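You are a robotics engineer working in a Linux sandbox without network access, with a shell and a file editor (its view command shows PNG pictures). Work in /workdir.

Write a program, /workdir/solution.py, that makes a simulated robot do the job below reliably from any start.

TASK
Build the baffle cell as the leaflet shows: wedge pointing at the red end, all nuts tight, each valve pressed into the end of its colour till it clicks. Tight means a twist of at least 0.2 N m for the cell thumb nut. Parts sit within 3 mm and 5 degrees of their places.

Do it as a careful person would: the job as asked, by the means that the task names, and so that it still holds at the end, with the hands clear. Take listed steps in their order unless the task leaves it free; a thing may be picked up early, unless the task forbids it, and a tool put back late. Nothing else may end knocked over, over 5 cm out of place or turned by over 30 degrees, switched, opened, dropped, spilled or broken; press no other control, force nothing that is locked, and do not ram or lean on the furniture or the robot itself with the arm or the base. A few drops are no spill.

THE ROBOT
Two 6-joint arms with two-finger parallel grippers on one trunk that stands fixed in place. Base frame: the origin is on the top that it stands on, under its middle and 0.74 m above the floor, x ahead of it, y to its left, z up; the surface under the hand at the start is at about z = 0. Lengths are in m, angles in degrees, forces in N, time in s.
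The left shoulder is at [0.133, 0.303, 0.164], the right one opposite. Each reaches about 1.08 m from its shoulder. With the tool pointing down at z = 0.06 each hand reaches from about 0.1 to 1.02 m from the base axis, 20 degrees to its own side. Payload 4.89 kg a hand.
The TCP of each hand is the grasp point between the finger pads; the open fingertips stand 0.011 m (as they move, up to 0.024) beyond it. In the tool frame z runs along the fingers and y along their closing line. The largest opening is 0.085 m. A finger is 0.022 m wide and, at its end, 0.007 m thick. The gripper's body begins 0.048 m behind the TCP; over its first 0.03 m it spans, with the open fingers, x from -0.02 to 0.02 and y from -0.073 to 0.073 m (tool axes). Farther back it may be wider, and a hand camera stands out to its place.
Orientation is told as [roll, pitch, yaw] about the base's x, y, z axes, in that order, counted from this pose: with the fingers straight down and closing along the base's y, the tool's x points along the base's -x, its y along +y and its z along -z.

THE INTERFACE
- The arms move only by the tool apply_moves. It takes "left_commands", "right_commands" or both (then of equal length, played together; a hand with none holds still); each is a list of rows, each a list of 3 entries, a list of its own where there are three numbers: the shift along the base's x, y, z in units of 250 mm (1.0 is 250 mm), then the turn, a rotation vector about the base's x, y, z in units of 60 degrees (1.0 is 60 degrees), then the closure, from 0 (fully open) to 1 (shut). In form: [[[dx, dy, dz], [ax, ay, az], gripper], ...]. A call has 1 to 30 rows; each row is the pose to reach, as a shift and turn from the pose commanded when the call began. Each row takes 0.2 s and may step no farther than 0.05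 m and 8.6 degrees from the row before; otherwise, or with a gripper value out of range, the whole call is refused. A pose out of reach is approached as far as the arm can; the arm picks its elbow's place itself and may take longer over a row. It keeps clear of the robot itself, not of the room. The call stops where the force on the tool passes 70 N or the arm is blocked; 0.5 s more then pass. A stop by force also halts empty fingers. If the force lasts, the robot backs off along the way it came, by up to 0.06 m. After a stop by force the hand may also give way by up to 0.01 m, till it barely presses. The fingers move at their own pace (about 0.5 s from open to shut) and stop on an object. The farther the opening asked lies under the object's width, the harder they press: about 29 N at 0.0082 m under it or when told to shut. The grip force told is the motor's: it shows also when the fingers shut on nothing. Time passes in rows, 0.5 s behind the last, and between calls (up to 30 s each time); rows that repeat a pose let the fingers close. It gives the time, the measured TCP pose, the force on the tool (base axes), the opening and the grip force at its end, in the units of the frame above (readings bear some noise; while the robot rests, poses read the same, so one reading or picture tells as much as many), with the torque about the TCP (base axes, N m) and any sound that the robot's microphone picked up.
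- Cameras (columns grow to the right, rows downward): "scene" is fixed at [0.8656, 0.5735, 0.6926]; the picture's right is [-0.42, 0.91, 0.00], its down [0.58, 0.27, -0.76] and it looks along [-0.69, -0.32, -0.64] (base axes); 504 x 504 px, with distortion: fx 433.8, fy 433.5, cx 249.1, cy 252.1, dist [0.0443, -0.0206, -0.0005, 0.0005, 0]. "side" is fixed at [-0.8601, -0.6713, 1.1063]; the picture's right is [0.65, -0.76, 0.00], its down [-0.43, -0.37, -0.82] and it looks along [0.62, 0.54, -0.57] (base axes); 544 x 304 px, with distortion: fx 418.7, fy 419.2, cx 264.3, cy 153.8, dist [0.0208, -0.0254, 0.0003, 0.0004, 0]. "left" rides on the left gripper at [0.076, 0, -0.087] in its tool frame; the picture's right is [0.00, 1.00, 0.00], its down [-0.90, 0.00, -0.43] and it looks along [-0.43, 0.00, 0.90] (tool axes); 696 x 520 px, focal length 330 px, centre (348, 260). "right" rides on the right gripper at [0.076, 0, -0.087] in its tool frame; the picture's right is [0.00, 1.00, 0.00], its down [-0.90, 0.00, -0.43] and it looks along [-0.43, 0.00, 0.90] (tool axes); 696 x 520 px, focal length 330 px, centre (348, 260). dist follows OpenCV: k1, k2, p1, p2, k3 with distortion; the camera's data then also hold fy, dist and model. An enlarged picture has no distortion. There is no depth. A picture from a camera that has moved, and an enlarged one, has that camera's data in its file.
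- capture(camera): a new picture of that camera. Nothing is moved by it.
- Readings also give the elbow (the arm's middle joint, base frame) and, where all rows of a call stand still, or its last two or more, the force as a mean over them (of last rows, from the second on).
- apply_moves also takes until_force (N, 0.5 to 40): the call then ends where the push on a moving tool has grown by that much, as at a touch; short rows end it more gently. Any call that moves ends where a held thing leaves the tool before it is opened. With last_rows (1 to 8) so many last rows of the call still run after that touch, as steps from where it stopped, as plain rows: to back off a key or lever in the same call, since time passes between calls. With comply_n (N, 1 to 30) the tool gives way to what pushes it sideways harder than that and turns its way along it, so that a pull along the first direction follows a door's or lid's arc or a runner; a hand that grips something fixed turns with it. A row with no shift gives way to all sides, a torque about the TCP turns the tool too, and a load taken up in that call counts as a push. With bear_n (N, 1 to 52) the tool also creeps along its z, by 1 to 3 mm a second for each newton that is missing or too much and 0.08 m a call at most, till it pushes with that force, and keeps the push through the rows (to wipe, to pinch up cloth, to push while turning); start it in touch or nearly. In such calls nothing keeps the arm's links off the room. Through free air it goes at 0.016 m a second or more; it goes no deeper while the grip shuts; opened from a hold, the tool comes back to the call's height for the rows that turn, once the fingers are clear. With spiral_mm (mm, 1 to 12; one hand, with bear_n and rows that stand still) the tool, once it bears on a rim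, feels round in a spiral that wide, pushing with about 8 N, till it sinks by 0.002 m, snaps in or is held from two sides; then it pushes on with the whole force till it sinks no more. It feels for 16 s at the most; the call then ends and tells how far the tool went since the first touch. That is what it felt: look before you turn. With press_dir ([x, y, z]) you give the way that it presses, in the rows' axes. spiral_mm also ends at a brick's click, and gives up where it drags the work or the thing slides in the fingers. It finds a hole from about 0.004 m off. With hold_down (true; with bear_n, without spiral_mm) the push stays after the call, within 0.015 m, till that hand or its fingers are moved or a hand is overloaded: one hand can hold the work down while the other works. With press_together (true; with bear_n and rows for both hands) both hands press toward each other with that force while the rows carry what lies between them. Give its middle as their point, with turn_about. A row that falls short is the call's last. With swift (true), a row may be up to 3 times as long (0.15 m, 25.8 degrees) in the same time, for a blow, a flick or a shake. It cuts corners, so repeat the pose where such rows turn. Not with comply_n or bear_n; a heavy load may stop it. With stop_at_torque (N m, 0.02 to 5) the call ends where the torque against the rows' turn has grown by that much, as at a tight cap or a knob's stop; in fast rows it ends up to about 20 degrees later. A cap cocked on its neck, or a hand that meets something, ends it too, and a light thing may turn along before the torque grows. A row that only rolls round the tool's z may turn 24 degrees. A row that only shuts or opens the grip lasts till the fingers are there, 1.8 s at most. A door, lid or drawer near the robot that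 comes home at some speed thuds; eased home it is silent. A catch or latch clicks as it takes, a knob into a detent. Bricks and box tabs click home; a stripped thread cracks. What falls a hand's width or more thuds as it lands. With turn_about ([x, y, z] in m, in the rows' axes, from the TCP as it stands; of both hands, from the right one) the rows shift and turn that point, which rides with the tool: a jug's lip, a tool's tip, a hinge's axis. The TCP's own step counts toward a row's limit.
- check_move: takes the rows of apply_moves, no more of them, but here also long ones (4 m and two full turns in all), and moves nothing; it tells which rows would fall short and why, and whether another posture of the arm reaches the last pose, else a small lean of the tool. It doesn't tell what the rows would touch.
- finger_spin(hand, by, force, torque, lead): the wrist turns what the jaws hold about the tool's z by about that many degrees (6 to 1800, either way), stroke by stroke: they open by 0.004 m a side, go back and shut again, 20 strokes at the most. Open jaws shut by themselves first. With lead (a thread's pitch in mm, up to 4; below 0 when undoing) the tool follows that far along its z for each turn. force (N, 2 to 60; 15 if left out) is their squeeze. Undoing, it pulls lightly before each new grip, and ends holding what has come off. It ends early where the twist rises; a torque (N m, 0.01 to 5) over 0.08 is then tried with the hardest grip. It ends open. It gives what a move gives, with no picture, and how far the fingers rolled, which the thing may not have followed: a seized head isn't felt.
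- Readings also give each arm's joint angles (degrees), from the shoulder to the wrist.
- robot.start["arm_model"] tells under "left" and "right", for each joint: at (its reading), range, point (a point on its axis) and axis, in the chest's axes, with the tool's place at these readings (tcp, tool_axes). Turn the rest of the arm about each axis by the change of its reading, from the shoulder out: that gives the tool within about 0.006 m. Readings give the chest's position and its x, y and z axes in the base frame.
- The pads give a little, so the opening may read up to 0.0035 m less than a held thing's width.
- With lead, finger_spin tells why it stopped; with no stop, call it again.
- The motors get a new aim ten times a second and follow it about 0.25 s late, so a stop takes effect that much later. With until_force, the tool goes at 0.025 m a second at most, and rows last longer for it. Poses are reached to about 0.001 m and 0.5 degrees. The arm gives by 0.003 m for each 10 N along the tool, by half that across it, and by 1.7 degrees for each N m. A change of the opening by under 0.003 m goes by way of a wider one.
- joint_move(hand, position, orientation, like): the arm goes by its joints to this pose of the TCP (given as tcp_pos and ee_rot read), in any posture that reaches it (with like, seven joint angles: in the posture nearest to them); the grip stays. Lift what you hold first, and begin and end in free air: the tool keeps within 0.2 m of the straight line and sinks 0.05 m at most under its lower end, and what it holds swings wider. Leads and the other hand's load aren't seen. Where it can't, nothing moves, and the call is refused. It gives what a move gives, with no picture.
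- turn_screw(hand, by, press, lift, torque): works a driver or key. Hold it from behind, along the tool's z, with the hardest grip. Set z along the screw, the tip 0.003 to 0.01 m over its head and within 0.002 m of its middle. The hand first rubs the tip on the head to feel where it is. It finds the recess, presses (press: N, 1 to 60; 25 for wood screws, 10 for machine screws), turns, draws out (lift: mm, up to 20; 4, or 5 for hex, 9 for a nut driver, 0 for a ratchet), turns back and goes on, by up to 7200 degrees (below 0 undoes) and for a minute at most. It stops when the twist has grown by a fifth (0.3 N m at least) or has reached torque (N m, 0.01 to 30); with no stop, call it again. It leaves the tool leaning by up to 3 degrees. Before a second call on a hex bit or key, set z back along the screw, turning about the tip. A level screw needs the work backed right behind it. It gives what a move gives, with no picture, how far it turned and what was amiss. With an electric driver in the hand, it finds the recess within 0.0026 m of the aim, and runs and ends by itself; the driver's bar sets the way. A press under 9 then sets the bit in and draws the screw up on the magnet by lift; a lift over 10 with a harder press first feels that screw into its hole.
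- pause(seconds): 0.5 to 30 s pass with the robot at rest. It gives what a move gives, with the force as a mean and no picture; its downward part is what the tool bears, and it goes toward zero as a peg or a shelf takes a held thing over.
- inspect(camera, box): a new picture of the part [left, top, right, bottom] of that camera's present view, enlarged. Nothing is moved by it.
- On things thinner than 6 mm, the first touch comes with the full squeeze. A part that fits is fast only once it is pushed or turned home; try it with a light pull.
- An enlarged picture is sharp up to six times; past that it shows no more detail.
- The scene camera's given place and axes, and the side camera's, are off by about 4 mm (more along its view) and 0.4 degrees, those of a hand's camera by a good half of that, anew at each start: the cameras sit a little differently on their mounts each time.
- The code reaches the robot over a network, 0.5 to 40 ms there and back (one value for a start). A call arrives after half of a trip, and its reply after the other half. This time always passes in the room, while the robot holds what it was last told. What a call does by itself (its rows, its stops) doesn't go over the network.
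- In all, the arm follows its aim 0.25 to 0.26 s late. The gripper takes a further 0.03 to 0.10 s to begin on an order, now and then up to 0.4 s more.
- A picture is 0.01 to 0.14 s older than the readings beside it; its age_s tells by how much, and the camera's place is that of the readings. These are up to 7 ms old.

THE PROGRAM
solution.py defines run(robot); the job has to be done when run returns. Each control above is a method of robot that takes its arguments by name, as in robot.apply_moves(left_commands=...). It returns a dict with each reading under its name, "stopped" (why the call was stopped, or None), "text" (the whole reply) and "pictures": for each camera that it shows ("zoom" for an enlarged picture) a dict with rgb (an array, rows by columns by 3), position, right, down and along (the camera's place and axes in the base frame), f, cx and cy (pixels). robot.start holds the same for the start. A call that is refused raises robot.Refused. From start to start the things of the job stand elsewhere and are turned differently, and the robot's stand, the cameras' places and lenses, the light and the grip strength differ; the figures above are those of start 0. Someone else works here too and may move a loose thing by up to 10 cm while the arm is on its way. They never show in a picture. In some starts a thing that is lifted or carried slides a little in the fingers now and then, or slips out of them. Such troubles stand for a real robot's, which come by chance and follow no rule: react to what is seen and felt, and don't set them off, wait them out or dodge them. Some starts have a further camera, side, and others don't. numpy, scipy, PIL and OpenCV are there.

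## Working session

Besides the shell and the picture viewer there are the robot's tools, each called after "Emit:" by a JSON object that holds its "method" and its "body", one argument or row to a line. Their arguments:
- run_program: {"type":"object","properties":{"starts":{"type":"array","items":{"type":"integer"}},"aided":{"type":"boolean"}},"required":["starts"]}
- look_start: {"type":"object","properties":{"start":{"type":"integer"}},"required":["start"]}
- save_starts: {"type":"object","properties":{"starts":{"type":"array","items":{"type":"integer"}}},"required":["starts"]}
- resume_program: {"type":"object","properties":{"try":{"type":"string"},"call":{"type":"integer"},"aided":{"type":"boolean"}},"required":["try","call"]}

Start 0 reads:
time: 0.0
left_tcp_pos: [0.3875, 0.465, 0.2636]
left_ee_rot: [0.0, 0.0, 0.0]
left_ft_force: [-0.4, 0.0, 0.8]
left_ft_torque: [0.0, -0.02, 0.02]
left_grip_width: 0.0851
left_grasp_force: 0.0
left_joint angles: [-31.8, -26.2, 0.0, 122.0, 95.8, 90.0, -31.8]
left_elbow: [-0.0969, 0.3147, 0.5434]
right_tcp_pos: [0.4736, 0.0333, 0.2667]
right_ee_rot: [0.0, -0.1, 0.0]
right_ft_force: [0.0, 1.0, -0.7]
right_ft_torque: [0.05, 0.02, 0.0]
right_grip_width: 0.085
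right_grasp_force: 0.0
right_joint angles: [35.0, 15.3, 0.0, 84.3, 99.7, 90.0, 35.0]
right_elbow: [0.1487, -0.3536, 0.574]
chest position: [-0.0, 0.0001, 0.1639]
chest axes: [[1.0, -0.0002, 0.0], [0.0002, 1.0, 0.0], [0.0, 0.0, 1.0]]
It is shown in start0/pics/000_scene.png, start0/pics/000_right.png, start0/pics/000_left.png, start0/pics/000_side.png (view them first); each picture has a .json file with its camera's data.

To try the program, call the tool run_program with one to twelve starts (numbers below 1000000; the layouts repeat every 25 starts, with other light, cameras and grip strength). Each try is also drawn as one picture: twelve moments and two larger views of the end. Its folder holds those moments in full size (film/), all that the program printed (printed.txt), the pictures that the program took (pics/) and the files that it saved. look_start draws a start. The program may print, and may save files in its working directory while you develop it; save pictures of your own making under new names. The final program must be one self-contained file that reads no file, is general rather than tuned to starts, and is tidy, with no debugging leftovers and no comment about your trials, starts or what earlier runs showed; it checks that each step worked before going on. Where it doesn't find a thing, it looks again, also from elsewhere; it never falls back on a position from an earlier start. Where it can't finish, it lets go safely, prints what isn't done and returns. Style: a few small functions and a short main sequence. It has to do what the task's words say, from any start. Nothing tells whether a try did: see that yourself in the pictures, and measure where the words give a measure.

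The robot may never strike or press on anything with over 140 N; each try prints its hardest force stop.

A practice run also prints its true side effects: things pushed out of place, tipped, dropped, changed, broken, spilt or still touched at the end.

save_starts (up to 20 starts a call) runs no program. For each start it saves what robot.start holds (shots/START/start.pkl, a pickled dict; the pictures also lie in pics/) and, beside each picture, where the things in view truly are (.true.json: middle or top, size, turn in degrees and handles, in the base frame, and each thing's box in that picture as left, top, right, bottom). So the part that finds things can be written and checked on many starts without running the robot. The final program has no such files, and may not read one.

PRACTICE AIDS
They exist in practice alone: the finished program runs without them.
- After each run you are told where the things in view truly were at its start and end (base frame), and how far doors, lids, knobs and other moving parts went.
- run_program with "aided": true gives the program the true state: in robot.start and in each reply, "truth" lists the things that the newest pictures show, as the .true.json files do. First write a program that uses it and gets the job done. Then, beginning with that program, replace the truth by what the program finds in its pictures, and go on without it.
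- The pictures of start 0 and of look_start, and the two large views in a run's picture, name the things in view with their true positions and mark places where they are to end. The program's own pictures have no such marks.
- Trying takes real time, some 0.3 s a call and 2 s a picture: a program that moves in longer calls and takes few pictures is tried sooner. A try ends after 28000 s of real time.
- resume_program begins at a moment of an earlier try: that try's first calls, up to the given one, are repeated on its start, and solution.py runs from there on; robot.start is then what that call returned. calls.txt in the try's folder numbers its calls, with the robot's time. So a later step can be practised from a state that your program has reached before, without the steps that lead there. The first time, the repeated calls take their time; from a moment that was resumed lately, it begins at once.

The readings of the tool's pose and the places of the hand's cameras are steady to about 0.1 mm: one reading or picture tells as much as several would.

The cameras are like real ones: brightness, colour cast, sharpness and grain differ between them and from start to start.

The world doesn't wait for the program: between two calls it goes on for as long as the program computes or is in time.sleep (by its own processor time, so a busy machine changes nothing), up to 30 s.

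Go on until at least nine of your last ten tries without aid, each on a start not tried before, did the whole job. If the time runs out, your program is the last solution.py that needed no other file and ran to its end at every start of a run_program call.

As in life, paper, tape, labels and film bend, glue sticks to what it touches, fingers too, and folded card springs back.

```bash
cd /workdir; ls -laR . | head -60; cat start0/pics/*.json | head -150; nproc; python3 -c "import cv2, scipy, numpy; print(cv2.__version__, scipy.__version__, numpy.__version__)"
```

```text
.:
total 16
drwxr-xr-x  4 agent agent 4096 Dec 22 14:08 .
drwxr-xr-x 22 root  root  4096 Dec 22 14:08 ..
drwxr-xr-x  2 agent agent 4096 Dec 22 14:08 pics
drwxr-xr-x  3 agent agent 4096 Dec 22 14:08 start0

./pics:
total 8
drwxr-xr-x 2 agent agent 4096 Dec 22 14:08 .
drwxr-xr-x 4 agent agent 4096 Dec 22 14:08 ..

./start0:
total 12
drwxr-xr-x 3 agent agent 4096 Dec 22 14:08 .
drwxr-xr-x 4 agent agent 4096 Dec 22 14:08 ..
drwxr-xr-x 2 agent agent 4096 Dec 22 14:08 pics

./start0/pics:
total 1504
drwxr-xr-x 2 agent agent   4096 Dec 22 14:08 .
drwxr-xr-x 3 agent agent   4096 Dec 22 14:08 ..
-rw-r--r-- 1 agent agent    194 Jan  1  1970 000_left.json
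-rw-r--r-- 1 agent agent 428510 Jan  1  1970 000_left.png
-rw-r--r-- 1 agent agent    194 Jan  1  1970 000_right.json
-rw-r--r-- 1 agent agent 425108 Jan  1  1970 000_right.png
-rw-r--r-- 1 agent agent    277 Jan  1  1970 000_scene.json
-rw-r--r-- 1 agent agent 387435 Jan  1  1970 000_scene.png
-rw-r--r-- 1 agent agent    277 Jan  1  1970 000_side.json
-rw-r--r-- 1 agent agent 269780 Jan  1  1970 000_side.png
{"position": [0.312, 0.4646, 0.3509], "right": [-0.0003, 1.0, 0.0001], "down": [0.9029, 0.0002, 0.4299], "along": [0.4299, 0.0003, -0.9029], "f": 330.1, "cx": 348.0, "cy": 260.0, "age_s": 0.037}{"position": [0.3979, 0.0322, 0.354], "right": [-0.0009, 1.0, 0.0004], "down": [0.9023, 0.0006, 0.4313], "along": [0.4313, 0.0007, -0.9023], "f": 330.1, "cx": 348.0, "cy": 260.0, "age_s": 0.018}{"position": [0.8656, 0.5735, 0.6926], "right": [-0.4244, 0.9055, 0.0], "down": [0.5833, 0.2734, -0.7648], "along": [-0.6925, -0.3246, -0.6442], "f": 433.8, "cx": 249.1, "cy": 252.1, "fy": 433.5, "dist": [0.0443, -0.0206, -0.0005, 0.0005, 0], "model": "radial", "age_s": 0.118}{"position": [-0.8601, -0.6713, 1.1063], "right": [0.6534, -0.757, 0.0], "down": [-0.4325, -0.3733, -0.8207], "along": [0.6213, 0.5362, -0.5714], "f": 418.7, "cx": 264.3, "cy": 153.8, "fy": 419.2, "dist": [0.0208, -0.0254, 0.0003, 0.0004, 0], "model": "radial", "age_s": 0.077}2
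4.12.0 1.16.1 2.3.5
```

View /workdir/start0/pics/000_scene.png

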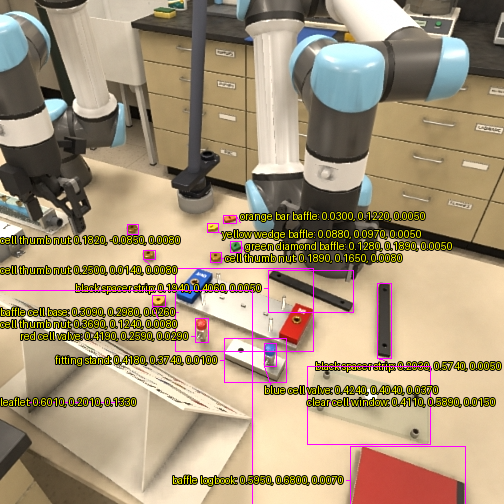

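View /workdir/start0/pics/000_right.png

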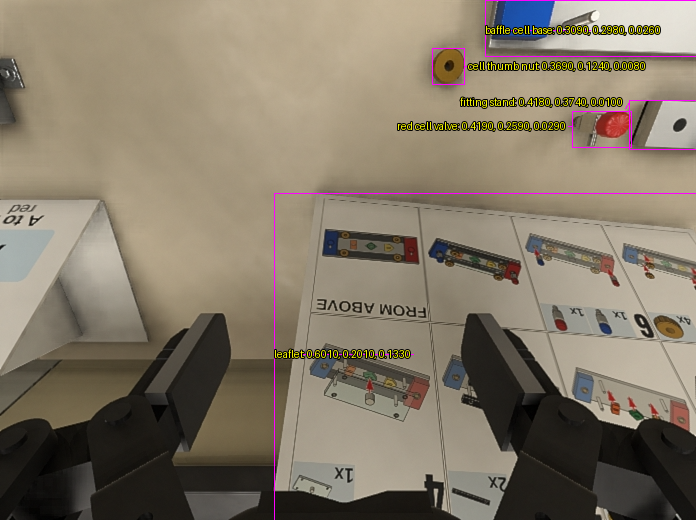

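View /workdir/start0/pics/000_left.png

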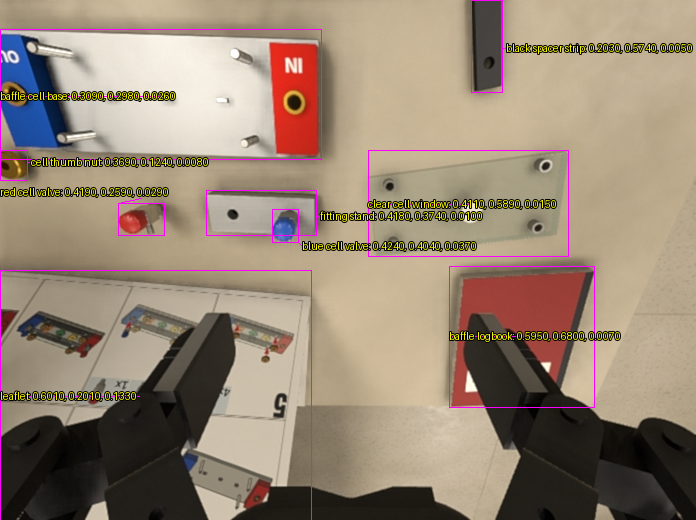

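View /workdir/start0/pics/000_side.png

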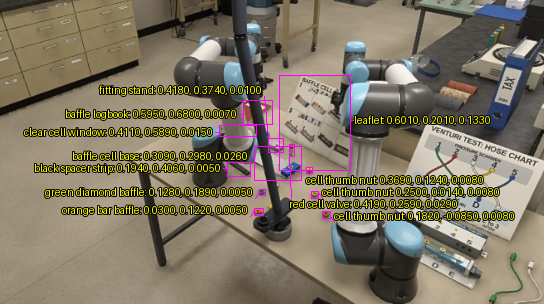

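Emit:
{"method": "save_starts", "body": {
  "starts": [0,1,2,3,4,5,6,7,8,9,10,11,12,13,14,15,16,17,18,19]
}}

```text
shots/0: start.pkl, pics/000_scene.true.json, pics/000_right.true.json, pics/000_left.true.json, pics/000_side.true.json
shots/1: start.pkl, pics/000_scene.true.json, pics/000_right.true.json, pics/000_left.true.json, pics/000_side.true.json
shots/2: start.pkl, pics/000_scene.true.json, pics/000_right.true.json, pics/000_left.true.json, pics/000_side.true.json
shots/3: start.pkl, pics/000_scene.true.json, pics/000_right.true.json, pics/000_left.true.json, pics/000_side.true.json
shots/4: start.pkl, pics/000_scene.true.json, pics/000_right.true.json, pics/000_left.true.json, pics/000_side.true.json
shots/5: start.pkl, pics/000_scene.true.json, pics/000_right.true.json, pics/000_left.true.json, pics/000_side.true.json
shots/6: start.pkl, pics/000_scene.true.json, pics/000_right.true.json, pics/000_left.true.json, pics/000_side.true.json
shots/7: start.pkl, pics/000_scene.true.json, pics/000_right.true.json, pics/000_left.true.json, pics/000_side.true.json
shots/8: start.pkl, pics/000_scene.true.json, pics/000_right.true.json, pics/000_left.true.json, pics/000_side.true.json
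shots/9: start.pkl, pics/000_scene.true.json, pics/000_right.true.json, pics/000_left.true.json, pics/000_side.true.json
shots/10: start.pkl, pics/000_scene.true.json, pics/000_right.true.json, pics/000_left.true.json, pics/000_side.true.json
shots/11: start.pkl, pics/000_scene.true.json, pics/000_right.true.json, pics/000_left.true.json, pics/000_side.true.json
shots/12: start.pkl, pics/000_scene.true.json, pics/000_right.true.json, pics/000_left.true.json, pics/000_side.true.json
shots/13: start.pkl, pics/000_scene.true.json, pics/000_right.true.json, pics/000_left.true.json, pics/000_side.true.json
shots/14: start.pkl, pics/000_scene.true.json, pics/000_right.true.json, pics/000_left.true.json, pics/000_side.true.json
shots/15: start.pkl, pics/000_scene.true.json, pics/000_right.true.json, pics/000_left.true.json, pics/000_side.true.json
shots/16: start.pkl, pics/000_scene.true.json, pics/000_right.true.json, pics/000_left.true.json, pics/000_side.true.json
shots/17: start.pkl, pics/000_scene.true.json, pics/000_right.true.json, pics/000_left.true.json, pics/000_side.true.json
shots/18: start.pkl, pics/000_scene.true.json, pics/000_right.true.json, pics/000_left.true.json, pics/000_side.true.json
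shots/19: start.pkl, pics/000_scene.true.json, pics/000_right.true.json, pics/000_left.true.json, pics/000_side.true.json
```

Emit:
{"method": "save_starts", "body": {
  "starts": [20,21,22,23,24]
}}

```text
shots/20: start.pkl, pics/000_scene.true.json, pics/000_right.true.json, pics/000_left.true.json, pics/000_side.true.json
shots/21: start.pkl, pics/000_scene.true.json, pics/000_right.true.json, pics/000_left.true.json, pics/000_side.true.json
shots/22: start.pkl, pics/000_scene.true.json, pics/000_right.true.json, pics/000_left.true.json, pics/000_side.true.json
shots/23: start.pkl, pics/000_scene.true.json, pics/000_right.true.json, pics/000_left.true.json, pics/000_side.true.json
shots/24: start.pkl, pics/000_scene.true.json, pics/000_right.true.json, pics/000_left.true.json, pics/000_side.true.json
```

```bash
cd /workdir; ls shots/0 shots/0/pics; python3 -c "
import json
for c in ['scene']:
    d=json.load(open(f'shots/0/pics/000_{c}.true.json'))
    print(type(d))
    for t in (d if isinstance(d,list) else d.items()): print(t)
import pickle
s=pickle.load(open('shots/0/start.pkl','rb'))
for k,v in s.items():
    if k!='pictures': print(k, v)
print({k:{a:(b if a!='rgb' else b.shape) for a,b in v.items()} for k,v in s['pictures'].items()})
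"
```

```text
shots/0:
pics
start.pkl

shots/0/pics:
000_left.json
000_left.png
000_left.true.json
000_right.json
000_right.png
000_right.true.json
000_scene.json
000_scene.png
000_scene.true.json
000_side.json
000_side.png
000_side.true.json
<class 'dict'>
('time_s', 0.0)
('things', [{'name': 'baffle cell base', 'centre': [0.309, 0.298, 0.026], 'size': [0.28, 0.1, 0.051], 'yaw': -91.0, 'tilt': 0, 'foot_top_z': [0.0, 0.051], 'box': [175, 268, 313, 351]}, {'name': 'yellow wedge baffle', 'centre': [0.088, 0.097, 0.005], 'size': [0.029, 0.026, 0.01], 'yaw': 162.0, 'tilt': 0, 'foot_top_z': [0.0, 0.01], 'box': [207, 223, 218, 232]}, {'name': 'green diamond baffle', 'centre': [0.128, 0.189, 0.005], 'size': [0.036, 0.03, 0.01], 'yaw': 12.0, 'tilt': 0, 'foot_top_z': [0.0, 0.01], 'box': [230, 241, 241, 252]}, {'name': 'orange bar baffle', 'centre': [0.03, 0.122, 0.005], 'size': [0.018, 0.032, 0.01], 'yaw': 52.0, 'tilt': 0, 'foot_top_z': [0.0, 0.01], 'box': [223, 215, 236, 223]}, {'name': 'black spacer strip', 'centre': [0.194, 0.406, 0.005], 'size': [0.198, 0.022, 0.01], 'yaw': -97.0, 'tilt': 0, 'foot_top_z': [0.0, 0.01], 'box': [268, 270, 353, 312]}, {'name': 'black spacer strip', 'centre': [0.203, 0.574, 0.005], 'size': [0.198, 0.022, 0.01], 'yaw': 11.0, 'tilt': 0, 'foot_top_z': [0.0, 0.01], 'box': [377, 283, 391, 358]}, {'name': 'clear cell window', 'centre': [0.411, 0.589, 0.015], 'size': [0.198, 0.088, 0.03], 'yaw': -82.0, 'tilt': 0, 'foot_top_z': [0.0, 0.03], 'box': [307, 366, 430, 444]}, {'name': 'cell thumb nut', 'centre': [0.189, 0.165, 0.008], 'size': [0.027, 0.027, 0.015], 'yaw': -82.0, 'tilt': 0, 'foot_top_z': [0.0, 0.015], 'box': [210, 252, 221, 262]}, {'name': 'cell thumb nut', 'centre': [0.369, 0.124, 0.008], 'size': [0.027, 0.027, 0.015], 'yaw': -74.0, 'tilt': 0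, 'foot_top_z': [0.0, 0.015], 'box': [152, 295, 165, 306]}, {'name': 'cell thumb nut', 'centre': [0.182, -0.085, 0.008], 'size': [0.027, 0.027, 0.015], 'yaw': 137.0, 'tilt': 0, 'foot_top_z': [0.0, 0.015], 'box': [127, 224, 138, 234]}, {'name': 'cell thumb nut', 'centre': [0.25, 0.014, 0.008], 'size': [0.027, 0.027, 0.015], 'yaw': -106.0, 'tilt': 0, 'foot_top_z': [0.0, 0.015], 'box': [143, 250, 155, 259]}, {'name': 'red cell valve', 'centre': [0.419, 0.259, 0.029], 'size': [0.021, 0.031, 0.058], 'yaw': -87.0, 'tilt': 0, 'foot_top_z': [0.0, 0.058], 'box': [195, 318, 208, 342]}, {'name': 'blue cell valve', 'centre': [0.424, 0.404, 0.037], 'size': [0.021, 0.031, 0.058], 'yaw': -92.0, 'tilt': 0, 'foot_top_z': [0.008, 0.066], 'box': [264, 343, 276, 366]}, {'name': 'fitting stand', 'centre': [0.418, 0.374, 0.01], 'size': [0.11, 0.04, 0.02], 'yaw': -92.0, 'tilt': 0, 'foot_top_z': [0.0, 0.02], 'box': [224, 338, 286, 382]}, {'name': 'leaflet', 'centre': [0.601, 0.201, 0.133], 'size': [0.42, 0.193, 0.265], 'yaw': -95.0, 'tilt': 0, 'foot_top_z': [0.0, 0.265], 'box': [-8, 290, 252, 509]}, {'name': 'baffle logbook', 'centre': [0.595, 0.68, 0.007], 'size': [0.15, 0.21, 0.014], 'yaw': -86.0, 'tilt': 0, 'foot_top_z': [0.0, 0.014], 'box': [350, 446, 465, 509]}])
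stopped None
text time: 0.0
left_tcp_pos: [0.3875, 0.465, 0.2636]
left_ee_rot: [0.0, 0.0, 0.0]
left_ft_force: [-0.4, 0.0, 0.8]
left_ft_torque: [0.0, -0.02, 0.02]
left_grip_width: 0.0851
left_grasp_force: 0.0
left_joint angles: [-31.8, -26.2, 0.0, 122.0, 95.8, 90.0, -31.8]
left_elbow: [-0.0969, 0.3147, 0.5434]
right_tcp_pos: [0.4736, 0.0333, 0.2667]
right_ee_rot: [0.0, -0.1, 0.0]
right_ft_force: [0.0, 1.0, -0.7]
right_ft_torque: [0.05, 0.02, 0.0]
right_grip_width: 0.085
right_grasp_force: 0.0
right_joint angles: [35.0, 15.3, 0.0, 84.3, 99.7, 90.0, 35.0]
right_elbow: [0.1487, -0.3536, 0.574]
chest position: [-0.0, 0.0001, 0.1639]
chest axes: [[1.0, -0.0002, 0.0], [0.0002, 1.0, 0.0], [0.0, 0.0, 1.0]]
time 0.0
left_tcp_pos [0.3875, 0.465, 0.2636]
left_ee_rot [0.0, 0.0, 0.0]
left_ft_force [-0.4, 0.0, 0.8]
left_ft_torque [0.0, -0.02, 0.02]
left_grip_width 0.0851
left_grasp_force 0.0
left_joint angles [-31.8, -26.2, 0.0, 122.0, 95.8, 90.0, -31.8]
left_elbow [-0.0969, 0.3147, 0.5434]
right_tcp_pos [0.4736, 0.0333, 0.2667]
right_ee_rot [0.0, -0.1, 0.0]
right_ft_force [0.0, 1.0, -0.7]
right_ft_torque [0.05, 0.02, 0.0]
right_grip_width 0.085
right_grasp_force 0.0
right_joint angles [35.0, 15.3, 0.0, 84.3, 99.7, 90.0, 35.0]
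right_elbow [0.1487, -0.3536, 0.574]
chest position [-0.0, 0.0001, 0.1639]
chest axes [[1.0, -0.0002, 0.0], [0.0002, 1.0, 0.0], [0.0, 0.0, 1.0]]
arm_model {'left': {'at': [-31.76, -26.23, 0.0, 122.02, 95.8, 90.0, -31.77], 'range': [[-170.0, 170.0], [-95.0, 112.0], [0.0, 0.0], [2.0, 164.0], [-66.0, 273.0], [-170.0, 170.0], [-175.0, 175.0]], 'point': [[0.06, 0.42, 0.0], [0.1326, 0.3027, 0.0], [0.1326, 0.3027, 0.0], [-0.0961, 0.3152, 0.3813], [0.2356, 0.5204, 0.3417], [0.3024, 0.4125, 0.3417], [0.3874, 0.4651, 0.2417]], 'axis': [[0.0, 0.0, -1.0], [-0.5263, 0.8503, 0.0], [0.0, 0.0, 0.0], [-0.5263, 0.8503, 0.0], [0.5263, -0.8503, 0.0], [0.8503, 0.5263, 0.0001], [-0.0001, -0.0001, 1.0]], 'slides': [False, False, False, False, False, False, False], 'tcp': [0.3874, 0.4651, 0.0997], 'tool_axes': [[-1.0, 0.0003, -0.0001], [0.0003, 1.0, 0.0001], [0.0001, 0.0001, -1.0]]}, 'right': {'at': [35.01, 15.28, 0.0, 84.32, 99.68, 90.03, 34.99], 'range': [[-170.0, 170.0], [-95.0, 112.0], [0.0, 0.0], [2.0, 164.0], [-66.0, 273.0], [-170.0, 170.0], [-175.0, 175.0]], 'point': [[0.06, -0.42, 0.0], [-0.0192, -0.307, 0.0], [-0.0192, -0.307, 0.0], [0.1477, -0.35, 0.41], [0.4643, -0.1283, 0.3446], [0.3914, -0.0242, 0.3446], [0.4735, 0.0332, 0.2448]], 'axis': [[0.0, 0.0, 1.0], [-0.5737, 0.819, 0.0], [0.0, 0.0, 0.0], [-0.5737, 0.819, 0.0], [0.5737, -0.819, 0.0], [-0.819, -0.5737, -0.0014], [0.0015, 0.0004, -1.0]], 'slides': [False, False, False, False, False, False, False], 'tcp': [0.4737, 0.0332, 0.1027], 'tool_axes': [[-1.0, -0.0004, -0.0015], [-0.0004, 1.0, 0.0004], [0.0015, 0.0004, -1.0]]}}
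{'scene': {'position': array([0.8656, 0.5735, 0.6926]), 'right': array([-0.4244,  0.9055,  0.    ]), 'down': array([ 0.5833,  0.2734, -0.7648]), 'along': array([-0.6925, -0.3246, -0.6442]), 'f': 433.8, 'cx': 249.1, 'cy': 252.1, 'fy': 433.5, 'dist': array([ 0.0443, -0.0206, -0.0005,  0.0005,  0.    ]), 'model': 'radial', 'age_s': 0.118, 'rgb': (504, 504, 3)}, 'right': {'position': array([0.3979, 0.0322, 0.354 ]), 'right': array([-9.e-04,  1.e+00,  4.e-04]), 'down': array([9.023e-01, 6.000e-04, 4.313e-01]), 'along': array([ 4.313e-01,  7.000e-04, -9.023e-01]), 'f': 330.1, 'cx': 348.0, 'cy': 260.0, 'age_s': 0.018, 'rgb': (520, 696, 3)}, 'left': {'position': array([0.312 , 0.4646, 0.3509]), 'right': array([-3.e-04,  1.e+00,  1.e-04]), 'down': array([9.029e-01, 2.000e-04, 4.299e-01]), 'along': array([ 4.299e-01,  3.000e-04, -9.029e-01]), 'f': 330.1, 'cx': 348.0, 'cy': 260.0, 'age_s': 0.037, 'rgb': (520, 696, 3)}, 'side': {'position': array([-0.8601, -0.6713,  1.1063]), 'right': array([ 0.6534, -0.757 ,  0.    ]), 'down': array([-0.4325, -0.3733, -0.8207]), 'along': array([ 0.6213,  0.5362, -0.5714]), 'f': 418.7, 'cx': 264.3, 'cy': 153.8, 'fy': 419.2, 'dist': array([ 0.0208, -0.0254,  0.0003,  0.0004,  0.    ]), 'model': 'radial', 'age_s': 0.077, 'rgb': (304, 544, 3)}}
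```

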